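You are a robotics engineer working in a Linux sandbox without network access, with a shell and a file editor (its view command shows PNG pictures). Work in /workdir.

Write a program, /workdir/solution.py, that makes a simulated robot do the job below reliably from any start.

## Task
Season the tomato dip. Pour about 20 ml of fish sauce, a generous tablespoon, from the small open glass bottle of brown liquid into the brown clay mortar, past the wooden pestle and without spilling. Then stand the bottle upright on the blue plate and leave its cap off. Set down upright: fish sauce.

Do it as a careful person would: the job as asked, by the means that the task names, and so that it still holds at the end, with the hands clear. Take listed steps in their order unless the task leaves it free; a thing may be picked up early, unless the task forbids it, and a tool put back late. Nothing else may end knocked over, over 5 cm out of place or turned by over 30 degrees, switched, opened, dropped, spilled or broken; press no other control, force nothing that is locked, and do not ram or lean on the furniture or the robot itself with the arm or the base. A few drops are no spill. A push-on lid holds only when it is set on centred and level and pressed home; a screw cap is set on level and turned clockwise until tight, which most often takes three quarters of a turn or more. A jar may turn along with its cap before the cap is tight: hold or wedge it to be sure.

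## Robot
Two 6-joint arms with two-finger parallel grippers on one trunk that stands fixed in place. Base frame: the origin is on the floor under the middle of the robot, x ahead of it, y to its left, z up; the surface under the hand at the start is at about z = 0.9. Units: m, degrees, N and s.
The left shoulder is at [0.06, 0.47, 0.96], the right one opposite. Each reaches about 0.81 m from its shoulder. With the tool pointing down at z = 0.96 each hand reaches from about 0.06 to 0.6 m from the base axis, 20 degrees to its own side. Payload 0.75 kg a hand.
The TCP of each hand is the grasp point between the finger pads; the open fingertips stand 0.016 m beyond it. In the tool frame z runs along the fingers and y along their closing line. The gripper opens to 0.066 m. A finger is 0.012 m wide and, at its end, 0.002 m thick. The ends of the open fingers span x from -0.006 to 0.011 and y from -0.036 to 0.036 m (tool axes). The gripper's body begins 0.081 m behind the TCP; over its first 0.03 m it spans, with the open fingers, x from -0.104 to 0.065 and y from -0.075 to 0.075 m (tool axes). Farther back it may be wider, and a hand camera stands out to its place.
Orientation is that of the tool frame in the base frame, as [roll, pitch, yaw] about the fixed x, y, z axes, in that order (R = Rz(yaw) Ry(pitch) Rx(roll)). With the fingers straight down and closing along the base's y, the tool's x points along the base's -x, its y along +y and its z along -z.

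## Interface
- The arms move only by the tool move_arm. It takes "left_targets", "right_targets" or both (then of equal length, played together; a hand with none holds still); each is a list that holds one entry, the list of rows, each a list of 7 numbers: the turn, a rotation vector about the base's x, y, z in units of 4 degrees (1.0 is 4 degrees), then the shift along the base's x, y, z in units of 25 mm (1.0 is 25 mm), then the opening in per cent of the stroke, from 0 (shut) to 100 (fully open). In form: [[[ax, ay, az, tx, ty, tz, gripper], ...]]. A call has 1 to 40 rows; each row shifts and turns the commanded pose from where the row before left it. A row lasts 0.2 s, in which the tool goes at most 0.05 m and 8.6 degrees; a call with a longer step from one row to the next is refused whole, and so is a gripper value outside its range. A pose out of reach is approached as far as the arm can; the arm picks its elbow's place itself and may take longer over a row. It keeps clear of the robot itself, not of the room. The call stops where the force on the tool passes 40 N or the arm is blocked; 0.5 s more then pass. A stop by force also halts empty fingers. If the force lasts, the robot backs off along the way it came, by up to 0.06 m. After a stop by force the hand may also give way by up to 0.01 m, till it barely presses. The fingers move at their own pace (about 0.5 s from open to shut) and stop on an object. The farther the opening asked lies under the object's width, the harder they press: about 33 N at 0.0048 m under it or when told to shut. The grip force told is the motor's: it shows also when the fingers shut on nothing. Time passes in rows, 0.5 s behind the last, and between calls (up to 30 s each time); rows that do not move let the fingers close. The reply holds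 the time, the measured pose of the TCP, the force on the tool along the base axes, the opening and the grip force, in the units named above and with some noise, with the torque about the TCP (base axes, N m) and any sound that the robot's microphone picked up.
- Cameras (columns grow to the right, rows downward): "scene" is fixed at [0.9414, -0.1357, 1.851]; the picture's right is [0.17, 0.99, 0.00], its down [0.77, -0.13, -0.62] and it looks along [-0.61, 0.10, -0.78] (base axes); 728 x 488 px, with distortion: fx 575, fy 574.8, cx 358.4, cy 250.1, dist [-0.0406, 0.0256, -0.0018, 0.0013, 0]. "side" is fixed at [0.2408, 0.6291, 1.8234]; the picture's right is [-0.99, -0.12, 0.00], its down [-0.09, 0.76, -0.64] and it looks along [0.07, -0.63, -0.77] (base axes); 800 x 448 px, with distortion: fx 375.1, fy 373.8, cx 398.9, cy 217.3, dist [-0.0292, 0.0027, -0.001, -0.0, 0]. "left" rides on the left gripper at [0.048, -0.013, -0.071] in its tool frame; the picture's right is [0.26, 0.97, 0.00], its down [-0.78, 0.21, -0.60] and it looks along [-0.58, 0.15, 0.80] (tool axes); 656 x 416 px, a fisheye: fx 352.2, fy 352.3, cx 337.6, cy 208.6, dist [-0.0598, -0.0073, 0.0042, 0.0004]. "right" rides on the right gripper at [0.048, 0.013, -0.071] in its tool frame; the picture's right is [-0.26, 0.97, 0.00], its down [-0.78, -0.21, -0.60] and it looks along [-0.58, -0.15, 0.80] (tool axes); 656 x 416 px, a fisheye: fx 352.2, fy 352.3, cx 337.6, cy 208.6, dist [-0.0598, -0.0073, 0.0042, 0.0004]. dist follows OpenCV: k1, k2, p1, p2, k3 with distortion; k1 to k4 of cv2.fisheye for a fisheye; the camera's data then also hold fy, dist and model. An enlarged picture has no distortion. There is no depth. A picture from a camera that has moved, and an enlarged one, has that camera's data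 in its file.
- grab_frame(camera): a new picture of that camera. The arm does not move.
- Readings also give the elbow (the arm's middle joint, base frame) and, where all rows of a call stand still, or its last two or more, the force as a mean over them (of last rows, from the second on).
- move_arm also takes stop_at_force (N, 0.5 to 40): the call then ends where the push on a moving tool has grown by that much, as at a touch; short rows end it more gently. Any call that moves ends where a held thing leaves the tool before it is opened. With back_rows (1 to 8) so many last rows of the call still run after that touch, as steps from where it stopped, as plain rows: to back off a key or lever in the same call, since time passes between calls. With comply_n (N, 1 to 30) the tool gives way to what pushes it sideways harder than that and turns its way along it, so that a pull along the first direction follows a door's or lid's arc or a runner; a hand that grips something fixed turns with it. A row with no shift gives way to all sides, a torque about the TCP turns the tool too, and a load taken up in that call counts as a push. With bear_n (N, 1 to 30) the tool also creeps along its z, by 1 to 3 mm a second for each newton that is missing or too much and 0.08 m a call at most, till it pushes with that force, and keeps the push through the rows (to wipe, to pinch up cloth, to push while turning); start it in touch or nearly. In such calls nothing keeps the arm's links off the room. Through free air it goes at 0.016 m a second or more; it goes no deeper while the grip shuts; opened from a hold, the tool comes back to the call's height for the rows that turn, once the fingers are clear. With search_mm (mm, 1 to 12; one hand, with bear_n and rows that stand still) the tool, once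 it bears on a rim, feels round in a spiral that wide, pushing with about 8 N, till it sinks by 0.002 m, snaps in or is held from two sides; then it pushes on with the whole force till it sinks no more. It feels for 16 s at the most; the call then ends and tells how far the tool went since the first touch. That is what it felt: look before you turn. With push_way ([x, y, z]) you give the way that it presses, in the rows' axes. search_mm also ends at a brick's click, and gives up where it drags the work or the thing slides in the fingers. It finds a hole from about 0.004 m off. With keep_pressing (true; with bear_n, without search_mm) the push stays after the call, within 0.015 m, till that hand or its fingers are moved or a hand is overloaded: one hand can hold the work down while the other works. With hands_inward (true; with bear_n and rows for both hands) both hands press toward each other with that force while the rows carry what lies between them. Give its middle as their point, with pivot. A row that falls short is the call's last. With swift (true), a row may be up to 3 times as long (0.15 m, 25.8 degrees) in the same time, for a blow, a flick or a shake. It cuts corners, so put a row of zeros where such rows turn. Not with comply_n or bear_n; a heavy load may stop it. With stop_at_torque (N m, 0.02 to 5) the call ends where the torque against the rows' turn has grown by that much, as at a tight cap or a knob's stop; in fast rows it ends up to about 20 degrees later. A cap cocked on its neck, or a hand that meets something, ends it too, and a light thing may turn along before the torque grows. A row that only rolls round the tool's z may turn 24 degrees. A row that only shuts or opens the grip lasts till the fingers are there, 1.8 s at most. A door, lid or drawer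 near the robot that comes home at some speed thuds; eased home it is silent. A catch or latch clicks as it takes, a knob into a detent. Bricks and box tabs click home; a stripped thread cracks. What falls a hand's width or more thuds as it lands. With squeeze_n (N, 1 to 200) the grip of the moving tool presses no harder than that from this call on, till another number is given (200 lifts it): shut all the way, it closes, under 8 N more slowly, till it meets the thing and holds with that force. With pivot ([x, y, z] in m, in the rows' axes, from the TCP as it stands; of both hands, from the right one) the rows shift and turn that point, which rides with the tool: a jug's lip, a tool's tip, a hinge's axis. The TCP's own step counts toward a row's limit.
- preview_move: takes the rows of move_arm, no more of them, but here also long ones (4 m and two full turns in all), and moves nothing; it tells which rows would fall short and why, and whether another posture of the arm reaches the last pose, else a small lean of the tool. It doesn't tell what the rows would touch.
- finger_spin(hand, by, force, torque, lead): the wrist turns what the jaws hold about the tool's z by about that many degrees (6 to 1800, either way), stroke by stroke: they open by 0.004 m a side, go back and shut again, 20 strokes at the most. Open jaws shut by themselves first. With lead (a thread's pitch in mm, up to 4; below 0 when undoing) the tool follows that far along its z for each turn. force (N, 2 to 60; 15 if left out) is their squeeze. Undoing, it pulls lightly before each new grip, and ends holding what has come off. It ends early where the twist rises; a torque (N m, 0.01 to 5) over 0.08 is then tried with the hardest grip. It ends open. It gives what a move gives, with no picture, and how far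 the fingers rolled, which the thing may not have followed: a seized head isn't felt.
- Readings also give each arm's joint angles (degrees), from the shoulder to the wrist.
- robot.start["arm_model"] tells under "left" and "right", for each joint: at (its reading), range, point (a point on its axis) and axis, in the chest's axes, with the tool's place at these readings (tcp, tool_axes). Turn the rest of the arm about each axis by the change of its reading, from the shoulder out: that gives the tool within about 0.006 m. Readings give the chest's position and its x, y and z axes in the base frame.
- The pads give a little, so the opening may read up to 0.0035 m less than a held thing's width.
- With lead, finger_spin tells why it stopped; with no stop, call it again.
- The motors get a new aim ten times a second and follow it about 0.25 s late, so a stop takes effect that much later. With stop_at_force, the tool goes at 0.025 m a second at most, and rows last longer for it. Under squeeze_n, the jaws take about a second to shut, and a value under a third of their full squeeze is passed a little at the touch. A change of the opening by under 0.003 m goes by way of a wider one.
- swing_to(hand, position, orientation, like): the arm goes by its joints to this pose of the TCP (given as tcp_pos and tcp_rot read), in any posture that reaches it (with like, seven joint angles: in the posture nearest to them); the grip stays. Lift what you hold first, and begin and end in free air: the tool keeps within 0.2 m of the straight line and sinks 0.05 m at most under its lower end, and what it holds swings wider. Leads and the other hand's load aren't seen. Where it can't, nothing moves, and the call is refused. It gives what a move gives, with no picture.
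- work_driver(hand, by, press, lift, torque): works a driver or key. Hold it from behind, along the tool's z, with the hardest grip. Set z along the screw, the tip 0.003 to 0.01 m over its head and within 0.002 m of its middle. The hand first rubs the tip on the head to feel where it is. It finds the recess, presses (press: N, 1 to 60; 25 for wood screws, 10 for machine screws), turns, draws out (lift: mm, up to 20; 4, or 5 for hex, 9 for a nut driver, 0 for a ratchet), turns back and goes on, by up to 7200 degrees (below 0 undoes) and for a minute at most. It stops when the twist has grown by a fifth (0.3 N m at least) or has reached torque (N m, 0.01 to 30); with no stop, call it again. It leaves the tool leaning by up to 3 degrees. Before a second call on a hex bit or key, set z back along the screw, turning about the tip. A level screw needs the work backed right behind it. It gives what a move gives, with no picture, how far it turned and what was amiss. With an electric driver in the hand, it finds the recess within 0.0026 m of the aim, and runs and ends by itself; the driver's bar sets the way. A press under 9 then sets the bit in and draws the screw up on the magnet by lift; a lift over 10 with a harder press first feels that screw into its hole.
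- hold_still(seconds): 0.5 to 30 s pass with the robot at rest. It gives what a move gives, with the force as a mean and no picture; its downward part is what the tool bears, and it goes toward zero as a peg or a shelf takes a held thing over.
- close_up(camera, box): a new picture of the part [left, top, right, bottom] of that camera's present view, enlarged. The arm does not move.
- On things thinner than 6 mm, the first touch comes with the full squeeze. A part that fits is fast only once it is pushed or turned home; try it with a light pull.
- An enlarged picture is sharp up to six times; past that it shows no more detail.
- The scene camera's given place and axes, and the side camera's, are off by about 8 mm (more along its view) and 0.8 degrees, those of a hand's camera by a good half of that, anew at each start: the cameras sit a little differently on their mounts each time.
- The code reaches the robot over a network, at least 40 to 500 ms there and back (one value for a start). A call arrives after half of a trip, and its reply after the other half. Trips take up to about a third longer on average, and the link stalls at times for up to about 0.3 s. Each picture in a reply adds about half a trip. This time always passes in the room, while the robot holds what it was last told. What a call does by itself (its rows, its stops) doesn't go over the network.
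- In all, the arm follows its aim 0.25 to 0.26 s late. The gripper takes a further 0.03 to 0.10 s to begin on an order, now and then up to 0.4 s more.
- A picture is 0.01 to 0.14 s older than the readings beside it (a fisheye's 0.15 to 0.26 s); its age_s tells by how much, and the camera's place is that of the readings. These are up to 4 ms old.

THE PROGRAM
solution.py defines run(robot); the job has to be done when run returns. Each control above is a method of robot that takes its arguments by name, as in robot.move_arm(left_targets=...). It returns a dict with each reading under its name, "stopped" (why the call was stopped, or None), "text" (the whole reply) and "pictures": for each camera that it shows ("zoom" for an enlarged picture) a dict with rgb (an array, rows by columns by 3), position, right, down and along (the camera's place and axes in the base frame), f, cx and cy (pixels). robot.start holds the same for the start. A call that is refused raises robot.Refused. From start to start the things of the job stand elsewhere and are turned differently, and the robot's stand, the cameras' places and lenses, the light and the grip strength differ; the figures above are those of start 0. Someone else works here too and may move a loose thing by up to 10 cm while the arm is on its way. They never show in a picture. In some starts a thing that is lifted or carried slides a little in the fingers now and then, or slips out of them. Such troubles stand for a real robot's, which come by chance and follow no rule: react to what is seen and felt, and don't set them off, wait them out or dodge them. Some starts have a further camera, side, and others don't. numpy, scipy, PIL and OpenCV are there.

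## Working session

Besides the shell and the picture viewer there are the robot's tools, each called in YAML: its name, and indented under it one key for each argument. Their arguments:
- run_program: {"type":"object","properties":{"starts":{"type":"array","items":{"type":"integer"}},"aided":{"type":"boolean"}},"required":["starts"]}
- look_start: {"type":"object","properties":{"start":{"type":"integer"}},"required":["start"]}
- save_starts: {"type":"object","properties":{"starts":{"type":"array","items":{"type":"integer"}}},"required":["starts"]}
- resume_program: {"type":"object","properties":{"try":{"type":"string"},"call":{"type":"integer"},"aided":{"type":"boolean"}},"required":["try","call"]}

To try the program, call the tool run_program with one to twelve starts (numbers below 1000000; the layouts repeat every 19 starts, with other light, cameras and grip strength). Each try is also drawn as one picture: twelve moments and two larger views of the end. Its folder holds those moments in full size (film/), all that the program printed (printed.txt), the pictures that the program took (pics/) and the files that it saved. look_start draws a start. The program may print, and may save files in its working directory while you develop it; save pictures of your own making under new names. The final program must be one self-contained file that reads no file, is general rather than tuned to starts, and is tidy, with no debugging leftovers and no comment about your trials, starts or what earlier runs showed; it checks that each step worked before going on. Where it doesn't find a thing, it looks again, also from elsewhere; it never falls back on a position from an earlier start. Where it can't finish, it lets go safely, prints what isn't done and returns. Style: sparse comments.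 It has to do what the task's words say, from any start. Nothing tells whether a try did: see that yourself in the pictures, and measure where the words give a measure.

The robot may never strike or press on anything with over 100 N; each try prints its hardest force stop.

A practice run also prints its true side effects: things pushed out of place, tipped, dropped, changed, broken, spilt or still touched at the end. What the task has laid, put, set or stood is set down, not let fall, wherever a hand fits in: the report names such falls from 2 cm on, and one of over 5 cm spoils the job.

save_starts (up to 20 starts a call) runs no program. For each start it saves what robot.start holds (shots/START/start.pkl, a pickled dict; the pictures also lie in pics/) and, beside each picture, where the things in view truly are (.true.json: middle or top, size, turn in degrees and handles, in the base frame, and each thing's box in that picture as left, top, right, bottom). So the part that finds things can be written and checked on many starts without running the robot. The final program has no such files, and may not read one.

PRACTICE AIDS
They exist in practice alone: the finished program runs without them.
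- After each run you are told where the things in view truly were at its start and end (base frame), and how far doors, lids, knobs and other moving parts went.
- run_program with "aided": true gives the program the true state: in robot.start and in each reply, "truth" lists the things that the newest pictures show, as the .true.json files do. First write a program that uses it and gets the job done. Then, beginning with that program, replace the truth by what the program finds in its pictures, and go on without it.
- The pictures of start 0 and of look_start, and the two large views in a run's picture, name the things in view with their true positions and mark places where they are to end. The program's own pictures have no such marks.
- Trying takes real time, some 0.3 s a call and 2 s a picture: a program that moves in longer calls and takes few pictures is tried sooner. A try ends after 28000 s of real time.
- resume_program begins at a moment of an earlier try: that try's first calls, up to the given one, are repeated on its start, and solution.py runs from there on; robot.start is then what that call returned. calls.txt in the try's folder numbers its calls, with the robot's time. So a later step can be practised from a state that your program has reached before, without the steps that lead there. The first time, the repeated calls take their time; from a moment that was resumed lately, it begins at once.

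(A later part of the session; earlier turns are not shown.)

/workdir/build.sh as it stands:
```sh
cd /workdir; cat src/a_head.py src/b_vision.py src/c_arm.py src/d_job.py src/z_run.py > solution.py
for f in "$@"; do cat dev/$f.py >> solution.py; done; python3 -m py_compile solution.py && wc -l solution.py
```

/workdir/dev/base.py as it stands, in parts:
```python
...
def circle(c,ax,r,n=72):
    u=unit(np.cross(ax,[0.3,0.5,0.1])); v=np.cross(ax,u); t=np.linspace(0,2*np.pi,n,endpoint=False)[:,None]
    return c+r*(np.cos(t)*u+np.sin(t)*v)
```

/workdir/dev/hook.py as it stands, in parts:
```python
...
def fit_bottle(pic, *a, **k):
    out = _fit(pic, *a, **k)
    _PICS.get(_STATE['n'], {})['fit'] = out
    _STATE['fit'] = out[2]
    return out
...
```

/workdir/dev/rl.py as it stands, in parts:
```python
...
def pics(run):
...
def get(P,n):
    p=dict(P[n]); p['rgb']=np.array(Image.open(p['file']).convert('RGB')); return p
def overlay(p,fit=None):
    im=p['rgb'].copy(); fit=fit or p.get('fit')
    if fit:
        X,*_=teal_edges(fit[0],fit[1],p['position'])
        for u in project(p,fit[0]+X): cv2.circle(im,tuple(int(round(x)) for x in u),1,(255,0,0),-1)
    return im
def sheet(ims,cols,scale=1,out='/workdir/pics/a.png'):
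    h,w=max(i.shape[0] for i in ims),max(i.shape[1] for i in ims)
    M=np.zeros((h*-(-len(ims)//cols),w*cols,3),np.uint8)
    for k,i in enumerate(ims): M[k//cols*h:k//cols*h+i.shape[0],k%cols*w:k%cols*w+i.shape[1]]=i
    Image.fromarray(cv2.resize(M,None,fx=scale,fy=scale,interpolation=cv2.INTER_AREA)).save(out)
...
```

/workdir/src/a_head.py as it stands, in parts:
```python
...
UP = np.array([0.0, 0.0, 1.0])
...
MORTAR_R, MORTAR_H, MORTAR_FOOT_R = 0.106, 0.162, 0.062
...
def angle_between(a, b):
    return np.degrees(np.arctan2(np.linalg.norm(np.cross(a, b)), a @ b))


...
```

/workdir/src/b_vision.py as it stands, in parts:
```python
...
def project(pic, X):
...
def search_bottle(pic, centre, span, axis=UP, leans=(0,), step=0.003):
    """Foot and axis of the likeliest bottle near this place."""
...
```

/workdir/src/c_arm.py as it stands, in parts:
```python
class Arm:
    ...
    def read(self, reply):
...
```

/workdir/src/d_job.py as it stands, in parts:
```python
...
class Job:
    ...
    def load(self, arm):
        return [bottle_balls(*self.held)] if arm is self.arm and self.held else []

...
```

```bash
cd /workdir && cat src/c_arm.py src/z_run.py dev/rimhook.py dev/hook.py dev/ed.py dev/sm.py
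```

```text
class Arm:
    """One arm. Its joints stick, so every move is planned in joint angles and aimed past their play."""
    PLAY = np.array([0.2, 0.85, 0.45, 0.15, 0.2, 0.3])
    HAND = np.array(
        [(0.004, s * (0.034 + 0.25 * b), 0.016 - b, 0.004 + 0.17 * b)
         for s in (-1, 1) for b in np.linspace(0, 0.08, 6)]
        + [(x, y, -0.1, 0.02) for x in (-0.02, 0.015) for y in (-0.057, -0.02, 0.02, 0.057)]
        + [(x, y, -0.1, 0.02) for x in (-0.086, -0.053, 0.046) for y in (-0.02, 0.02)]
        + [(0, 0, z, 0.048) for z in (-0.135, -0.165, -0.2)])

    def __init__(self, robot, hand):
        self.robot, self.hand = robot, hand
        model, chest = robot.start['arm_model'][hand], np.array(robot.start['chest position'])
        points = np.array(model['point']) + chest
        self.shoulder, upper = points[1], points[3] - points[1]
        self.links = np.linalg.norm([upper, points[5] - points[3], model['tcp'] + chest - points[5]], axis=1)
        bend = angle_between(upper, UP) * np.sign(upper[0]) - model['at'][1]
        side = np.sign(model['axis'][0][2])
        self.signs, self.zeros = np.array([side, 1, 1, side, 1, side]), np.array([0, bend, -bend, 0, 0, 0])
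        self.limits = np.delete(model['range'], 2, 0) + self.zeros[:, None]
        self.trim, self.play, self.opening, self.work_branch = np.eye(3), np.zeros(6), 100, -1
        self.read(robot.start)
        self.home = self.aim = self.q

    def read(self, reply):
        self.p = np.array(reply[self.hand + '_tcp_pos'], float)
        self.R = Rot.from_euler('xyz', reply[self.hand + '_tcp_rot'], degrees=True).as_matrix() @ self.trim
        self.width, self.push = reply[self.hand + '_width'], reply[self.hand + '_wrist_force'][2]
        self.time = reply['time_s']
        angles = np.delete(reply[self.hand + '_joint angles'], 2) * self.signs + self.zeros
        self.branch = 1 if angles[4] > 0 else -1
        q = self.ik(self.p, self.R, self.branch)
        self.q = q if q is not None and np.abs(q - angles).max() < 10 else angles

    def retrim(self, correction):
        """Take the tool to be truly turned by this rotation from where it is read."""
        self.trim = self.trim @ self.R.T @ correction @ self.R
        self.R = correction @ self.R

    def ik(self, p, R, branch=None):
        R, branch = R @ self.trim.T, branch or self.work_branch
        a, b, c = self.links
        w = p - c * R[:, 2] - self.shoulder
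        d = np.linalg.norm(w)
        if not 0.1 < d < a + b - 0.001:
            return None
        base = np.degrees(np.arctan2(w[1], w[0]))
        upper = np.degrees(np.arccos(w[2] / d) - np.arccos((a * a + d * d - b * b) / (2 * a * d)))
        elbow = 180 - np.degrees(np.arccos((a * a + b * b - d * d) / (2 * a * b)))
        M = Rot.from_euler('ZY', [base, upper + elbow], degrees=True).as_matrix().T @ R * branch
        wrist = np.arctan2(M[1, 2], M[0, 2]), branch * np.arccos(np.clip(branch * M[2, 2], -1, 1)), \
            np.arctan2(M[2, 1], -M[2, 0])
        return np.array([base, upper, elbow, *np.degrees(wrist)])

    def chain(self, q):
        """Elbow, wrist, TCP and the tool's axes as they are read."""
        upper, fore = Rot.from_euler('ZY', [[q[0], q[1]], [q[0], q[1] + q[2]]], degrees=True).as_matrix()
        R = fore @ Rot.from_euler('ZYZ', q[3:], degrees=True).as_matrix()
        elbow = self.shoulder + self.links[0] * upper[:, 2]
        wrist = elbow + self.links[1] * fore[:, 2]
        return elbow, wrist, wrist + self.links[2] * R[:, 2], R

    def pose(self, q):
        p, R = self.chain(q)[2:]
        return p, R @ self.trim

    def balls(self, q, load=()):
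        """Hand, load and forearm as rows of x, y, z and radius."""
        elbow, wrist, p, R = self.chain(q)
        own = np.vstack([self.HAND, *load])
        return np.vstack([np.column_stack([p + own[:, :3] @ (R @ self.trim).T, own[:, 3]]),
                          np.column_stack([np.linspace(wrist, elbow, 7), [0.04] * 7])])

    def freedom(self, q):
        """How far the posture is from stretched, from a straight wrist and from the stops: 1 is ample, 0 too little."""
        stops = np.minimum(q - self.limits[:, 0], self.limits[:, 1] - q).min()
        return min((q[2] - 16) / 25, (abs(q[4]) - 8) / 20, (stops - 4) / 20)

    def line(self, stops, step=0.02, sweep=4.0):
        """Joint path in straight lines through these poses, one entry a row, or None where it can't be followed."""
        path, (p0, R0) = [self.q], (self.p, self.R)
        for p, R in stops:
            spin = Rot.from_matrix(R @ R0.T).as_rotvec()
            n = 1 + int(1.57 * max(np.linalg.norm(p - p0) / step, np.degrees(np.linalg.norm(spin)) / sweep))
            for t in (1 - np.cos(np.linspace(0, np.pi, n + 1)[1:])) / 2:
                q = self.ik(p0 + t * (p - p0), Rot.from_rotvec(t * spin).as_matrix() @ R0, self.branch)
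                if q is None or np.abs(q - path[-1]).max() > 30:
                    return None
                if (q < self.limits[:, 0]).any() or (q > self.limits[:, 1]).any():
                    return None
                path.append(q)
            p0, R0 = p, R
        return path[1:]

    def follow(self, path):
        q, sag, rows = self.q, self.aim - self.q - self.play, []
        for goal in path:
            self.play = np.where(np.abs(goal - q) > 0.1 * self.PLAY, self.PLAY * np.sign(goal - q), self.play)
            (p0, R0), q = self.pose(self.aim), goal
            self.aim = q + sag + self.play
            p, R = self.pose(self.aim)
            row = np.r_[np.degrees(Rot.from_matrix(R @ R0.T).as_rotvec()) / 4, (p - p0) / 0.025]
            n = int(max(np.linalg.norm(row[:3]) / 2.1, np.linalg.norm(row[3:]) / 1.95)) + 1
            rows += [[*(row / n).tolist(), self.opening]] * n
        for i in range(0, len(rows), 40):
            self.arrive(self.robot.move_arm(**{self.hand + '_targets': [rows[i:i + 40]]}))

    def arrive(self, reply):
        self.read(reply)
        if reply['stopped']:
            self.aim, self.play = self.q, np.zeros(6)
            raise Failed(f"the {self.hand} arm was stopped: {reply['stopped']}")

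    def move(self, *stops, **pace):
        path = self.line(stops, **pace)
        if path is None:
            raise Failed(f'the {self.hand} arm cannot get there')
        self.follow(path + path[-1:])

    def go(self, p, R, tolerance=0.003, **pace):
        for attempt in range(4):
            off = Rot.from_matrix(R @ self.R.T).magnitude() * 0.2 + np.linalg.norm(p - self.p)
            if attempt and off < tolerance:
                return
            self.move((p, R), **pace)

    def swing(self, q):
        p, R = self.chain(q)[2:]
        reply = self.robot.swing_to(hand=self.hand, position=p.tolist(),
                                    orientation=Rot.from_matrix(R).as_euler('xyz', degrees=True).tolist(),
                                    like=np.insert((q - self.zeros) * self.signs, 2, 0).tolist())
        self.aim, self.play = q, self.PLAY * np.sign(q - self.q)
        self.arrive(reply)

    def at_home(self):
        return np.abs(self.q - self.home).max() < 5

    def grip(self, opening):
        self.opening = opening
        self.follow([self.q] * 4)


class Camera:
    """A fixed camera, or one that rides on an arm. Its pictures carry the best known camera pose."""

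    def __init__(self, robot, name, arm=None):
        self.robot, self.name, self.arm = robot, name, arm
        self.wide = wide = robot.start['pictures'][name]
        self.white = white_of(wide)
        self.place = np.array(wide['position'], float)
        self.axes = np.column_stack([wide['right'], wide['down'], wide['along']])
        if arm:
            self.place = (self.place - arm.p) @ arm.R + mount_error(wide, arm.p, arm.R)
            self.axes = arm.R.T @ self.axes

    def posed(self, pic):
        p, R = (self.arm.p, self.arm.R) if self.arm else (0, np.eye(3))
        right, down, along = (R @ self.axes).T
        return dict(pic, white=self.white, position=p + R @ self.place, right=right, down=down, along=along)

    def frame(self):
        return self.posed(self.robot.grab_frame(camera=self.name)['pictures'][self.name])

    def zoom(self, centre, radius):
        wide = self.posed(self.wide)
        size = np.array(wide['rgb'].shape[1::-1])
        middle = project(wide, centre).clip(8, size - 8)
        half = max(16, wide['f'] * np.arctan(radius / np.linalg.norm(centre - wide['position'])))
        box = np.r_[middle - half, middle + half].clip(0, np.r_[size, size]).astype(int)
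        return self.posed(self.robot.close_up(camera=self.name, box=box.tolist())['pictures']['zoom'])

    def tool_pose(self, eye, target, roll):
        """The tool's pose that puts this hand camera at eye, looking at the target."""
        along = unit(target - eye)
        right = turn(along, roll) @ unit(np.cross(along, UP))
        R = np.column_stack([right, np.cross(along, right), along]) @ self.axes.T
        return eye - R @ self.place, R


    # Pouring

    def read_level(self):
        """Height of the sauce in the upright bottle as the free hand's camera sees it now, or None."""
        arm, eye = self.arm, self.eyes[self.other(self.arm)]
        foot, axis = arm.p + arm.R @ self.held[0], arm.R @ self.held[1]
        foot = search_bottle(eye.frame(), foot, (0.06, 0.06, 0.03), axis, step=0.004)[0]
        pic = eye.zoom(foot + 0.085 * axis, 0.085)
        foot, axis = search_bottle(pic, foot, (0.03, 0.03, 0.04), axis, (-6, -3, 0, 3, 6))
        foot, axis, fits = fit_bottle(pic, foot, axis, 6.0)
        level, sharpness = sauce_level(pic, foot, axis)
        return level if fits[2] > 0.6 and fits[0] + fits[1] > 0.1 and sharpness > 0.35 else None

    def measure_dose(self, plan):
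        """Replace the estimate of what is poured by the fall of the level, if that shows from some place."""
        arm, free = self.arm, self.other(self.arm)
        postures = [arm.q] + [arm.ik(*pose) for pose in self.pour_poses(*plan)]
        sweep = np.vstack([arm.balls(q, self.load(arm)) for q in postures if q is not None])
        target = arm.p + arm.R @ (self.held[0] + 0.075 * self.held[1])
        views = self.viewpoints(free, target, (0.26, 0.32, 0.38), [sweep], 4)
        for _ in views if free.at_home() else itertools.chain([None], views):
            level = self.read_level()
            if level:
                self.full = self.full or level * ML_PER_M + self.poured
                self.poured, self.blind_pours = self.full - level * ML_PER_M, 0
                return
        if self.blind_pours > 1:
            raise Failed('neither the level nor the stream shows')
        print('The level does not show; going by the drops seen.')

    def tilt(self):
        return angle_between(self.arm.R @ (self.held[1] * [1, 0, 1]), UP)

    def roll(self, steps):
        """Tip the bottle farther by these degrees, one a row, with the wrist alone."""
        arm = self.arm
        way = np.sign(np.cross(UP, arm.R @ self.held[1]) @ arm.R[:, 2])
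        arm.follow([arm.q + np.r_[np.zeros(5), way * total] for total in np.cumsum(steps)])

    def level_off(self):
        if self.tilt() > 75:
            self.roll([-5] * 5)

    def stream(self):
        """Roughly the ml a second that run out."""
        arm, eye, (foot, axis) = self.arm, self.eyes[self.arm], self.held
        lip = arm.p + arm.R @ (foot + MOUTH_Z * axis) - LIP_R * UP
        looks = (eye.zoom(lip - 0.02 * UP, 0.05) for _ in range(3))
        first, second = next(looks), next(looks)
        if view_shifted(first, second):
            first, second = second, next(looks)
        area = stream_area(first, second, lip)
        # With the camera on the low side of the hand, a finger hides part of the fall.
        seen = 0.6 if arm.R[2, 1] * eye.place[1] < 0 else 1.0
        return min(area, 220) * FLOW_PER_STREAM_MM2 / seen if area > 26 else 0.0

    def trickle(self):
        """Tip till the sauce runs, keep it to a trickle till the drops seen add up to a portion, and tip back."""
        arm, missing = self.arm, DOSE_ML - self.poured
        portion = missing * np.interp(missing, (3, 12), (0.9, 0.58))
        begin = (self.last_tilt or LAST_DROP_TILT - (self.full or BANDS[1][0] * ML_PER_M) / ML_PER_DEGREE) - 2
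        for _ in range(2):
            rest = begin - self.tilt()
            if rest > 0.5:
                self.roll([*np.diff(rest * (1 - np.cos(np.linspace(0, np.pi, 3 + int(rest)))) / 2), 0, 0])
        out, limit, looked = 0.0, begin + 5, arm.time - 2
        for _ in range(30):
            flow = self.stream()
            if flow and not out:
                limit = self.tilt() + 0.5 + portion / ML_PER_DEGREE
            gained, looked = flow * (arm.time - looked), arm.time
            out += gained
            farther = flow < SLOW_FLOW and (not out or out + 3 < portion)
            if self.tilt() > limit or not farther and (not flow or out + gained / 2 > portion):
                break
            self.roll([0.25, 0.25, 0] if farther else [0])
        self.last_tilt, self.blind_pours = self.tilt(), 0 if out else self.blind_pours + 1
        self.poured += out
        self.roll([-4, -6, -6, -4] + [0] * 6)

    def pour(self, plan):
        """From beside the mortar over it and back. False if the mortar moved or can't be reached as the bottle sits."""
        arm, poses = self.arm, self.pour_poses(*plan)
        arm.move(*poses[1:3], sweep=5)
        self.check_hold()
        ready = self.can_pour(plan) and not self.has_moved('mortar')
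        if ready:
            poses = self.pour_poses(*plan)
            arm.go(*poses[2])
            self.trickle()
        arm.move(poses[1], poses[0], sweep=5)
        return ready

    def can_pour(self, plan):
        return self.rate(self.arm, self.pour_poses(*plan), self.load(self.arm)) > -np.inf

    def carry_to_mortar(self):
        for _ in range(4):
            self.locate_again('mortar')
            mark, plan = self.plan_pour(self.arm)
            if mark == -np.inf:
                raise Failed(f'the {self.arm.hand} arm does not reach the mortar')
            self.travel(self.arm, *self.pour_poses(*plan)[0])
            if not self.has_moved('mortar'):
                return plan
        raise Failed('the mortar keeps moving')

    def dose(self):
        """Pour in portions, reading the level after each."""
        plan = self.carry_to_mortar()
        for _ in range(12):
            self.arm.read(self.robot.hold_still(seconds=1.5))
            sits_well = self.check_hold()
            self.measure_dose(plan)
            self.dosed = self.poured > DOSE_ML - SHORT_ML
            if self.dosed:
                return
            if not sits_well:
                raise Failed('the bottle slid in the fingers')
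            if not self.can_pour(plan) or self.has_moved('mortar') or not self.pour(plan):
                self.locate_pestle()
                plan = self.carry_to_mortar()
        raise Failed('too little sauce comes out')

    def attempt(self):
        """Do what is left of the job."""
        self.survey()
        self.pick(self.choose_arm())
        if not self.dosed:
            self.dose()
        self.stand_on_plate()
        self.withdraw()
        self.locate_again('plate')
        self.locate_again('bottle')
        if np.linalg.norm((self.bottle - self.plate)[:2]) > PLATE_FLAT_R:
            raise Failed('the bottle stands off the middle of the plate')


def run(robot):
    job, troubles = Job(robot), (Failed, robot.Refused)
    for _ in range(8):
        try:
            job.withdraw()
            job.attempt()
            print(f'Poured {job.poured:.1f} ml; the bottle stands on the plate.')
            return
        except troubles as trouble:
            print(f'Trouble: {trouble}.')
    try:
        job.withdraw()
    except troubles as trouble:
        print(f'Could not withdraw: {trouble}.')
    if not job.dosed:
        print(f'Not done: {job.poured:.0f} of {DOSE_ML:.0f} ml are poured.')
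    print('Not done: the bottle is not seen standing on the plate.')


def _grab(self):
    arm = self.arm
    pic = self.eyes[arm].frame()
    pickle.dump(dict(pic=pic, p=arm.p, R=arm.R, held=self.held, mortar=self.mortar, hand=arm.hand, truth=_STATE['truth'], pestle=self.pestle), open('rim.pkl', 'wb'))
    self.poured = 20
    raise SystemExit
Job.trickle = _grab
Job.measure_dose = lambda self, plan: None
_run3 = run
def run(robot):
    try: _run3(robot)
    except SystemExit: pass


import pickle, traceback, time as _time
np.set_printoptions(precision=4, suppress=True, linewidth=200)
_LOG, _STATE = [], {'truth': {}, 't': 0, 'n': 0, 'depth': 0}


class _Spy:
    def __init__(s, robot):
        s._r, s.start, s.Refused = robot, robot.start, robot.Refused
        s._see(robot.start)

    def _see(s, r):
        for t in r.get('truth') or []:
            _STATE['truth'][t['name']] = t
        _STATE['t'] = r.get('time_s', _STATE['t'])

    def __getattr__(s, name):
        def call(**kw):
            _STATE['n'] += 1
            r = getattr(s._r, name)(**kw)
            s._see(r)
            _LOG.append((_STATE['n'], name, kw, {k: v for k, v in r.items() if k != 'pictures'}))
            if r.get('stopped') or 'sound' in r:
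                print('   !!', _STATE['n'], name, r.get('stopped'), r.get('sound'))
            return r
        return call


def _short(x):
    if isinstance(x, (Arm,)): return x.hand
    if isinstance(x, Camera): return x.name
    if isinstance(x, dict): return 'pic'
    if isinstance(x, Job): return ''
    if isinstance(x, (tuple, list)): return '(' + ' '.join(map(_short, x)) + ')'
    if isinstance(x, np.ndarray): return str(x) if x.size <= 6 else 'M'
    if isinstance(x, float): return f'{x:.4f}'
    return str(x)


def _true(name):
    t = _STATE['truth'].get(name)
    return f" TRUE {t['centre']} tilt {t['tilt']} z {t['foot_top_z']}" if t else ''


def _trace(owner, name, after=None, args=True):
    f = owner[name] if isinstance(owner, dict) else getattr(owner, name)

    def g(*a, **k):
        out = f(*a, **k)
        print(f"[{_STATE['n']:3d} {_STATE['t']:5.1f}] {name} {_short(a) if args else ''} -> {_short(out)}", after(*a) if after else '')
        return out
    if isinstance(owner, dict): owner[name] = g
    else: setattr(owner, name, g)


_B = 'fish sauce bottle'
_NAMES = {'bottle': _B, 'mortar': 'clay mortar', 'plate': 'dinner plate'}
_posed = Camera.posed
_PICS = {}
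def _posed2(self, pic):
    out = _posed(self, pic)
    if pic is not self.wide: _PICS[_STATE['n']] = {k: v for k, v in out.items() if k != 'rgb'}
    return out
Camera.posed = _posed2
_fit = fit_bottle
def fit_bottle(pic, *a, **k):
    out = _fit(pic, *a, **k)
    _PICS.get(_STATE['n'], {})['fit'] = out
    _STATE['fit'] = out[2]
    return out
for _n in ('find_mortar', 'find_plate', 'sauce_level'): _trace(globals(), _n, args=False)
_trace(Job, 'roll', lambda s, *a: f'tilt {s.tilt():.2f} rows {len(a[0])}', False)
_trace(Job, 'locate', lambda s, n, *a: f'{n} {getattr(s, n)}' + _true(_NAMES[n]), False)
_trace(Job, 'locate_pestle', lambda s: s.pestle)
_trace(Job, 'has_moved')
_trace(Job, 'choose_arm', lambda s: [a.work_branch for a in s.arms])
_trace(Job, 'sight', lambda s, a, *r: f"{_STATE['fit']} tcp {a.p}" + _true(_B), False)
_trace(Job, 'close_in', lambda s, a: f"trim {np.degrees(Rot.from_matrix(a.trim).as_rotvec())}")
_trace(Job, 'measure_hold', lambda s: (f"h {-s.held[0] @ s.held[1]:.4f} out {(s.held[0] - (s.held[0] @ s.held[1]) * s.held[1])[2]:.4f} lean {angle_between(s.held[1], side_grip(0)[2]):.1f}" if s.held else 'lost') + f" w {s.arm.width}")
_trace(Job, 'read_level', lambda s: f"{_STATE['fit']}" + _true(_B))
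_trace(Job, 'measure_dose', lambda s, *a: f"poured {s.poured:.1f}", False)
_trace(Job, 'stream', lambda s: f"tilt {s.tilt():.2f}" + _true(_B))
_trace(Job, 'lower', lambda s, p, R: f"over floor {s.arm.p[2] - p[2]:.4f}", False)
_trace(Job, 'release', lambda s, *a: f"at {s.bottle}")
_trace(Job, 'carry_to_mortar')
_trace(Job, 'trickle', lambda s: f'est {s.poured:.1f}')
_trace(globals(), 'view_shifted', args=False)
_trace(Job, 'plan_aside')
_trace(Arm, 'swing', lambda s, q: f"q {s.q}")
_spot = Job.spot_bottle
def _spot2(c, *a):
    out = _spot(c, *a)
    print(f"[{_STATE['n']:3d} {_STATE['t']:5.1f}] spot_bottle {c.name} {_short(out)} {_STATE['fit']}")
    return out
Job.spot_bottle = staticmethod(_spot2)
_run = run


def run(robot):
    import sys
    out, sys.stdout = sys.stdout, open('trace.txt', 'w', buffering=1)
    try:
        _run(_Spy(robot))
    except Exception:
        print(traceback.format_exc()[-400:])
    finally:
        print('END', _STATE['n'], _STATE['t'], 'cpu', _time.process_time())
        pickle.dump((_LOG, _PICS), open('log.pkl', 'wb'))
        sys.stdout = out
        print(''.join(l for l in open('trace.txt') if not l.startswith('[')))
def sub(path, old, new, n=1):
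    s=open(path).read(); assert s.count(old)==n,(path,old[:60],s.count(old)); open(path,'w').write(s.replace(old,new))
def between(path, a, b, new):
    s=open(path).read(); i=s.index(a); j=s.index(b,i) if b else len(s); open(path,'w').write(s[:i]+new+s[j:])
A,B,C,J,Z,H=['/workdir/'+f for f in 'src/a_head.py src/b_vision.py src/c_arm.py src/d_job.py src/z_run.py dev/hook.py'.split()]
import sys,glob,re
for d in sorted(glob.glob(f'/workdir/runs/{sys.argv[1]}_*'),key=lambda d:int(d.split('start')[-1])):
    s=d.split('/')[-1]+': '; last=None
    for l in open(d+'/trace.txt'):
        m=re.match(r'\[ *(\d+) +([\d.]+)\] (\w+) .*?-> (.*)',l)
        if not m:
            if not l.startswith(('[','Poured','END')): s+=' «'+l.strip()[:90]+'»'
            continue
        n,name,out=m[1],m[3],m[4]
        if name=='choose_arm': s+=out.split()[0]+' '
        if name=='close_in' and out.startswith('False'): s+=f'again#{n} '
        if name=='sight' and out.startswith('None'): s+=f'UNSEEN#{n} '
        if name=='has_moved' and out.startswith('True'): s+=f'MOVED#{n} '
        if name=='measure_hold':
            w=out.split(); h='lost' if 'lost' in out else (round(float(w[2])*1e3),round(float(w[4])*1e3),round(float(w[6])))
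            if last is None or 'lost' in (h,last) or max(abs(a-b) for a,b in zip(h,last))>1: s+=f'hold#{n}{h}{"" if w[0]=="True" else "!"} '.replace(', ','/'); last=h
        if name=='stream':
            w=out.split(); k=globals().get('k',0)+1
            if float(w[0])>0 or globals().get('on'): s+=(f'{float(w[0]):.1f} ' if globals().get('on') else f'[{k}@{float(w[2]):.1f}: {float(w[0]):.1f} '); on=True
            tl=float(w[2])
        if name=='view_shifted' and out.startswith('True'): s+='~'
        if name=='trickle': s+=f'@{tl:.1f}] est{out.split()[-1]} '; on=False
        if name=='read_level' and out.startswith('None'): s+=f'NOLEVEL#{n} '
        if name=='measure_dose': s+='='+out.split()[-1]+' '; k=0
        if name=='lower': s+=f'low{float(out.split()[-1])*1e3:.0f} '
    print(s)
```

```bash
cd /workdir && sh build.sh hook && cat > dev/rim0.py <<'E'
import sys,glob,pickle,numpy as np,cv2
sys.path.insert(0,'/workdir')
exec(open('/workdir/src/a_head.py').read()); exec(open('/workdir/src/b_vision.py').read())
ims=[]
for d in sorted(glob.glob('runs/029_*')):
    try: D=pickle.load(open(d+'/rim.pkl','rb'))
    except Exception as e: print(d,e); continue
    pic=D['pic']; im=pic['rgb'].copy()
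    a=np.radians(np.arange(0,360,5)); 
    for r,c in ((0.085,(0,255,0)),(0.1,(0,255,255))):
        X=D['mortar']+MORTAR_H*UP+r*np.c_[np.cos(a),np.sin(a),0*a]
        for uv in project(pic,X):
            if np.isfinite(uv).all(): cv2.circle(im,tuple(np.int32(uv).tolist()),1,c,-1)
    cv2.putText(im,d[-8:]+D['hand'],(5,20),0,0.6,(255,255,0),2)
    ims.append(im)
    print(d,D['hand'],D['mortar'],D['truth']['clay mortar'],pic['position'],pic['rgb'].shape)
h=max(i.shape[0] for i in ims); w=max(i.shape[1] for i in ims)
ims=[np.pad(i,((0,h-i.shape[0]),(0,w-i.shape[1]),(0,0))) for i in ims]
while len(ims)%3: ims.append(ims[0]*0)
cv2.imwrite('pics/a.png',np.vstack([np.hstack(ims[i:i+3]) for i in range(0,len(ims),3)])[...,::-1])
E
python3 dev/rim0.py
```

```text
1199 solution.py
runs/029_start100 right [ 0.526      -0.228       0.88960769] {'name': 'clay mortar', 'centre': [0.52, -0.2, 0.981], 'size': [0.212, 0.212, 0.162], 'yaw': -90.0, 'tilt': 0, 'foot_top_z': [0.9, 1.062]} [ 0.44794346 -0.02754335  1.12001562] (416, 656, 3)
runs/029_start101 left [ 0.475      -0.037       0.89505714] {'name': 'clay mortar', 'centre': [0.47, -0.05, 0.981], 'size': [0.212, 0.212, 0.162], 'yaw': -90.0, 'tilt': 0, 'foot_top_z': [0.9, 1.062]} [0.42244226 0.15106801 1.09948231] (416, 656, 3)
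runs/029_start103 left [ 0.469      -0.064       0.90719095] {'name': 'clay mortar', 'centre': [0.47, -0.05, 0.981], 'size': [0.212, 0.212, 0.162], 'yaw': -90.0, 'tilt': 0, 'foot_top_z': [0.9, 1.062]} [0.38813386 0.12334207 1.11070312] (416, 656, 3)
runs/029_start105 left [ 0.471     -0.047      0.8998772] {'name': 'clay mortar', 'centre': [0.47, -0.05, 0.981], 'size': [0.212, 0.212, 0.162], 'yaw': -90.0, 'tilt': 0, 'foot_top_z': [0.9, 1.062]} [0.41240047 0.14307714 1.10186327] (416, 656, 3)
runs/029_start109 right [ 0.476      -0.274       0.90588392] {'name': 'clay mortar', 'centre': [0.47, -0.3, 0.981], 'size': [0.212, 0.212, 0.162], 'yaw': -90.0, 'tilt': 0, 'foot_top_z': [0.9, 1.062]} [ 0.42881722 -0.06923153  1.13188947] (416, 656, 3)
runs/029_start114 right [ 0.469      -0.245       0.90367555] {'name': 'clay mortar', 'centre': [0.47, -0.25, 0.981], 'size': [0.212, 0.212, 0.162], 'yaw': -90.0, 'tilt': 0, 'foot_top_z': [0.9, 1.062]} [ 0.39307447 -0.05714169  1.13226217] (416, 656, 3)
runs/029_start115 right [ 0.518      -0.187       0.90170778] {'name': 'clay mortar', 'centre': [0.52, -0.2, 0.981], 'size': [0.212, 0.212, 0.162], 'yaw': -90.0, 'tilt': 0, 'foot_top_z': [0.9, 1.062]} [ 0.45200319 -0.00515372  1.12928451] (416, 656, 3)
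runs/029_start122 left [ 0.469      -0.047       0.90645032] {'name': 'clay mortar', 'centre': [0.47, -0.05, 0.981], 'size': [0.212, 0.212, 0.162], 'yaw': -90.0, 'tilt': 0, 'foot_top_z': [0.9, 1.062]} [0.39312107 0.13306617 1.10839568] (416, 656, 3)
runs/029_start57 right [ 0.467      -0.252       0.90419681] {'name': 'clay mortar', 'centre': [0.47, -0.25, 0.981], 'size': [0.212, 0.212, 0.162], 'yaw': -90.0, 'tilt': 0, 'foot_top_z': [0.9, 1.062]} [ 0.39475082 -0.05585614  1.13694512] (416, 656, 3)
```

View /workdir/pics/a.png

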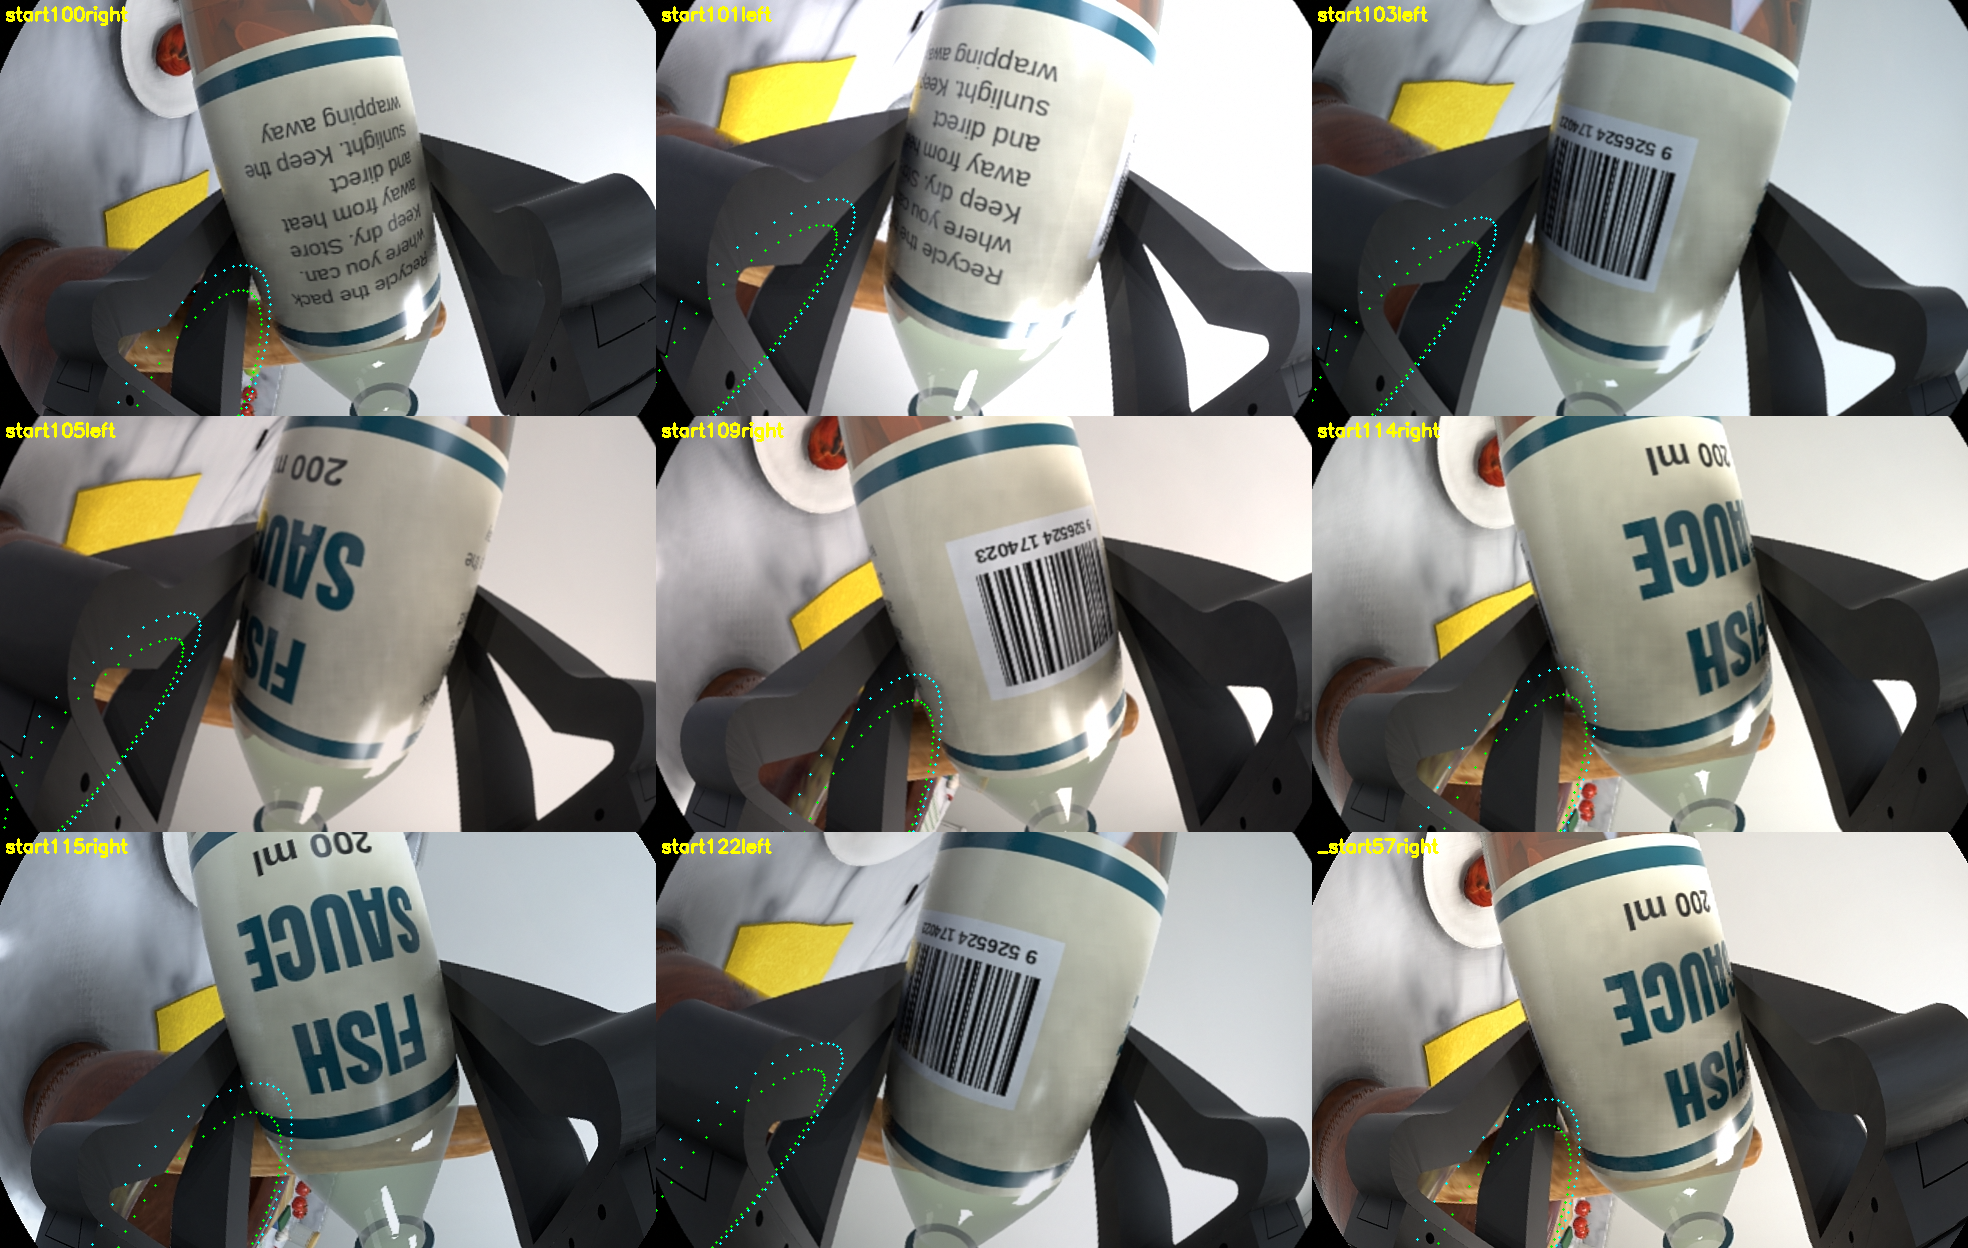

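```bash
cd /workdir && cat dev/rl.py dev/aim.py; ls runs/029_start100 runs/029_start100/pics | head -60; tail -12 runs/029_start100/trace.txt
```

```text
import pickle,glob,json,sys,os
from PIL import Image
for f in 'a_head b_vision'.split(): exec(open(f'/workdir/src/{f}.py').read())
np.set_printoptions(precision=4,suppress=True,linewidth=180)
def pics(run):
    d=glob.glob(f'/workdir/runs/*{run}')[0]
    log,P=pickle.load(open(d+'/log.pkl','rb'))
    fs=[f for f in sorted(glob.glob(d+'/pics/*.png'),key=lambda f:int(os.path.basename(f).split('_')[0])) if not os.path.basename(f).startswith('000')]
    assert len(fs)==len(P),(len(fs),len(P))
    calls={n:(name,kw,r) for n,name,kw,r in log}
    for (n,p),f in zip(sorted(P.items()),fs):
        p['file']=f; p['camera']=calls[n][1]['camera']; p['call']=calls[n][0]; p.pop('teal',None)
    return P
def get(P,n):
    p=dict(P[n]); p['rgb']=np.array(Image.open(p['file']).convert('RGB')); return p
def overlay(p,fit=None):
    im=p['rgb'].copy(); fit=fit or p.get('fit')
    if fit:
        X,*_=teal_edges(fit[0],fit[1],p['position'])
        for u in project(p,fit[0]+X): cv2.circle(im,tuple(int(round(x)) for x in u),1,(255,0,0),-1)
    return im
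def sheet(ims,cols,scale=1,out='/workdir/pics/a.png'):
    h,w=max(i.shape[0] for i in ims),max(i.shape[1] for i in ims)
    M=np.zeros((h*-(-len(ims)//cols),w*cols,3),np.uint8)
    for k,i in enumerate(ims): M[k//cols*h:k//cols*h+i.shape[0],k%cols*w:k%cols*w+i.shape[1]]=i
    Image.fromarray(cv2.resize(M,None,fx=scale,fy=scale,interpolation=cv2.INTER_AREA)).save(out)
if __name__=='__main__':
    ims=[]
    for a in sys.argv[3:]:
        run,ns=a.split(':'); P=pics(run)
        for n in ns.split(','):
            im=overlay(get(P,int(n))); cv2.putText(im,f'{run}:{n}',(4,16),0,.55,(255,0,255),2); ims.append(im)
    sheet(ims,int(sys.argv[1]),float(sys.argv[2]))
exec(open('/workdir/dev/rl.py').read().split("if __name__")[0])
import re
for d in sorted(sum([glob.glob(f'/workdir/runs/{a}_*') for a in sys.argv[1:]],[])):
    log,P=pickle.load(open(d+'/log.pkl','rb')); tr=open(d+'/trace.txt').read(); R={n:r for n,_,_,r in log}; KW={n:kw for n,_,kw,r in log}
    M=[t for n in R for t in R[n].get('truth') or [] if t['name']=='clay mortar']
    if not M: continue
    M=np.array(M[0]['centre']); s=''
    plans=[(int(m[1]),m[2].split()) for m in re.finditer(r'\[ *(\d+) +[\d.]+\] carry_to_mortar \(\) -> \((.*)\)',tr)]
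    ends=[int(m[1]) for m in re.finditer(r'\[ *(\d+) +[\d.]+\] trickle',tr)]
    for e in ends:
        n=e-1; cam=KW[n].get('camera')
        b=[t for t in R[n].get('truth') or [] if t['name']=='fish sauce bottle']
        if not b: continue
        def tool(n):
            r=[r for j,nm,kw,r in log if j<n and cam+'_tcp_pos' in r][-1]
            return np.array(r[cam+'_tcp_pos']),Rot.from_euler('xyz',r[cam+'_tcp_rot'],degrees=True).as_matrix()
        k=max(k for k in P if k<n and KW[k]['camera']==cam and 'fit' in P[k]); (p0,R0),(p1,R1)=tool(k),tool(n)
        ax=R1@R0.T@P[k]['fit'][1]; mouth=np.array(b[0]['centre'])+.0865*ax-M
        pl=[p for j,p in plans if j<n][-1]; A=.052 if d.split('/')[-1]>='028' else .043; back=.005 if A>.05 else .01
        want=A*heading(float(pl[0]))-back*unit(ax*[1,1,0])+(.081+float(pl[3]))*UP
        s+=' %s r%.0f'%(np.round((mouth-want)*1e3).astype(int),np.hypot(*mouth[:2])*1e3)
    print(d.split('/')[-1],s)
runs/029_start100:
calls.txt
film
film.png
log.pkl
pics
printed.txt
rim.pkl
solution.py
trace.txt

runs/029_start100/pics:
000_left.json
000_left.png
000_right.json
000_right.png
000_scene.json
000_scene.png
000_side.json
000_side.png
001_scene.json
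001_scene.png
002_scene.json
002_scene.png
003_side.json
003_side.png
004_scene.json
004_scene.png
005_scene.json
005_scene.png
006_zoom.json
006_zoom.png
009_scene.json
009_scene.png
010_zoom.json
010_zoom.png
013_zoom.json
013_zoom.png
014_right.json
014_right.png
015_zoom.json
015_zoom.png
017_zoom.json
017_zoom.png
018_side.json
018_side.png
021_zoom.json
021_zoom.png
025_zoom.json
025_zoom.png
031_zoom.json
031_zoom.png
037_zoom.json
037_zoom.png
038_zoom.json
038_zoom.png
039_zoom.json
039_zoom.png
043_zoom.json
043_zoom.png
[ 44  45.0] carry_to_mortar () -> (100 10 1 0.0600 20.0000) 
[ 46  47.5] sight  -> ([ 0.5098 -0.0052  0.9904] [-0.0052  0.0122  0.9999]) [0.8611 0.6667 0.6071] tcp [ 0.5102 -0.0038  1.0585] TRUE [0.498, 0.017, 1.081] tilt 4 z [0.992, 1.17]
[ 46  47.5] measure_hold () -> True h 0.0681 out -0.0009 lean 0.9 w 0.0498
[ 47  47.5] find_mortar  -> ([ 0.525  -0.227   0.8896] 0.8713193) 
[ 47  47.5] locate  -> None mortar [ 0.525  -0.227   0.8896] TRUE [0.52, -0.2, 0.981] tilt 0 z [0.9, 1.062]
[ 47  47.5] has_moved ( mortar) -> False 
[ 49  54.1] sight  -> ([ 0.5332 -0.0036  1.0623] [-0.0186 -0.8987  0.4381]) [0.9444 0.5    0.5714] tcp [ 0.5328 -0.0648  1.092 ] TRUE [0.525, -0.06, 1.109] tilt 63 z [1.045, 1.174]
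[ 49  54.1] measure_hold () -> True h 0.0681 out -0.0008 lean 0.9 w 0.0498
[ 50  54.1] find_mortar  -> ([ 0.526  -0.228   0.8896] 0.7300989) 
[ 50  54.1] locate  -> None mortar [ 0.526  -0.228   0.8896] TRUE [0.52, -0.2, 0.981] tilt 0 z [0.9, 1.062]
[ 50  54.1] has_moved ( mortar) -> False 
END 52 55.8 cpu 4.204426246
```

```bash
cd /workdir && cat > dev/rim1.py <<'E'
exec(open('/workdir/dev/rl.py').read().split("if __name__")[0])
import re
ims=[]
for d in sorted(glob.glob('/workdir/runs/029_*')+glob.glob('/workdir/runs/028_*')):
    log,_=pickle.load(open(d+'/log.pkl','rb')); P=pics(d.split('/')[-1]); tr=open(d+'/trace.txt').read()
    R={n:r for n,_,_,r in log}
    ns=[int(m[1]) for m in re.finditer(r'\[ *(\d+) +[\d.]+\] has_moved \( mortar',tr)]
    done=0
    for n in ns:
        if n-1 not in P or 'fit' not in P[n-1] or P[n]['camera']!='scene': continue
        foot,axis,_=P[n-1]['fit']
        if axis[2]>0.7: continue
        done+=1
        if done>2: break
        T={t['name']:t for t in R[n]['truth']}; B=np.array(T['fish sauce bottle']['centre']); M=np.array(T['clay mortar']['centre'])
        m=re.search(r'\[ *%d +[\d.]+\] locate  -> None mortar \[(.*?)\]'%n,tr); mortar=np.array(m[1].split(),float)
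        pic=get(P,n)
        f2,a2=search_bottle(pic,foot,(0.036,0.036,0),axis,(-3,0,3),0.002)
        f2,a2,fits=fit_bottle(pic,f2,a2,3.0,(0.02,0.02,0.001))
        true=(B-M); 
        e0=(foot+0.0865*axis-mortar-0.081*UP)-true; e1=(f2+0.0865*a2-mortar-0.081*UP)-true
        print(d.split('/')[-1],n,'before',np.round(e0*1e3),'after',np.round(e1*1e3),fits.round(2),round(angle_between(axis,a2),1))
        if done==1:
            c=project(pic,foot+0.13*axis).astype(int); im=overlay(pic,(f2,a2))
            ims.append(cv2.resize(np.pad(im,((90,90),(90,90),(0,0)))[c[1]+10:c[1]+170,c[0]:c[0]+180],None,fx=2,fy=2,interpolation=cv2.INTER_CUBIC))
sheet(ims,5)
E
python3 dev/rim1.py
```

```text
028_start101 53 before [ 1. -1. -4.] after [ 7. -3. -3.] [0.89 0.14 0.  ] 2.3
028_start101 127 before [ 0. -1. -4.] after [ 9. -3. -5.] [0.92 0.22 0.  ] 2.1
028_start103 100 before [ 2.  9. -0.] after [-1. -2. -1.] [0.47 0.11 0.  ] 3.5
028_start103 169 before [ 0. 10.  0.] after [-3. -2. -0.] [0.36 0.11 0.  ] 3.5
028_start105 94 before [-3. -3. -1.] after [-4.  3.  1.] [0.14 0.   0.71] 1.1
028_start105 145 before [-2. -2. -0.] after [-1.  1.  2.] [0.11 0.   0.68] 2.0
028_start107 53 before [-4.  0. -1.] after [-9.  6.  4.] [0.5  0.   0.07] 5.8
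028_start107 89 before [-4. -0. -1.] after [-8.  6.  4.] [0.53 0.   0.46] 5.4
028_start109 48 before [ -6. -18.  -1.] after [-12. -17.  -2.] [0.64 0.28 0.25] 4.9
028_start109 95 before [ -7. -19.  -1.] after [-12. -17.  -2.] [0.67 0.19 0.21] 5.1
029_start101 53 before [ 1. -0. -3.] after [10. -3. -6.] [0.78 0.25 0.32] 2.1
029_start103 99 before [1. 9. 0.] after [-3. -3. -1.] [0.39 0.11 0.  ] 3.4
029_start105 80 before [-1. -1.  0.] after [-3.  1.  2.] [0.19 0.06 0.68] 1.5
029_start109 42 before [ -5. -19.  -0.] after [ -2. -14.  -2.] [0.61 0.44 0.43] 4.2
029_start114 47 before [ -2. -11.  -3.] after [  0. -12.  -2.] [0.69 0.39 0.46] 1.5
029_start115 109 before [ 5. -5.  2.] after [-14. -12.   5.] [0.03 0.06 0.18] 5.5
```

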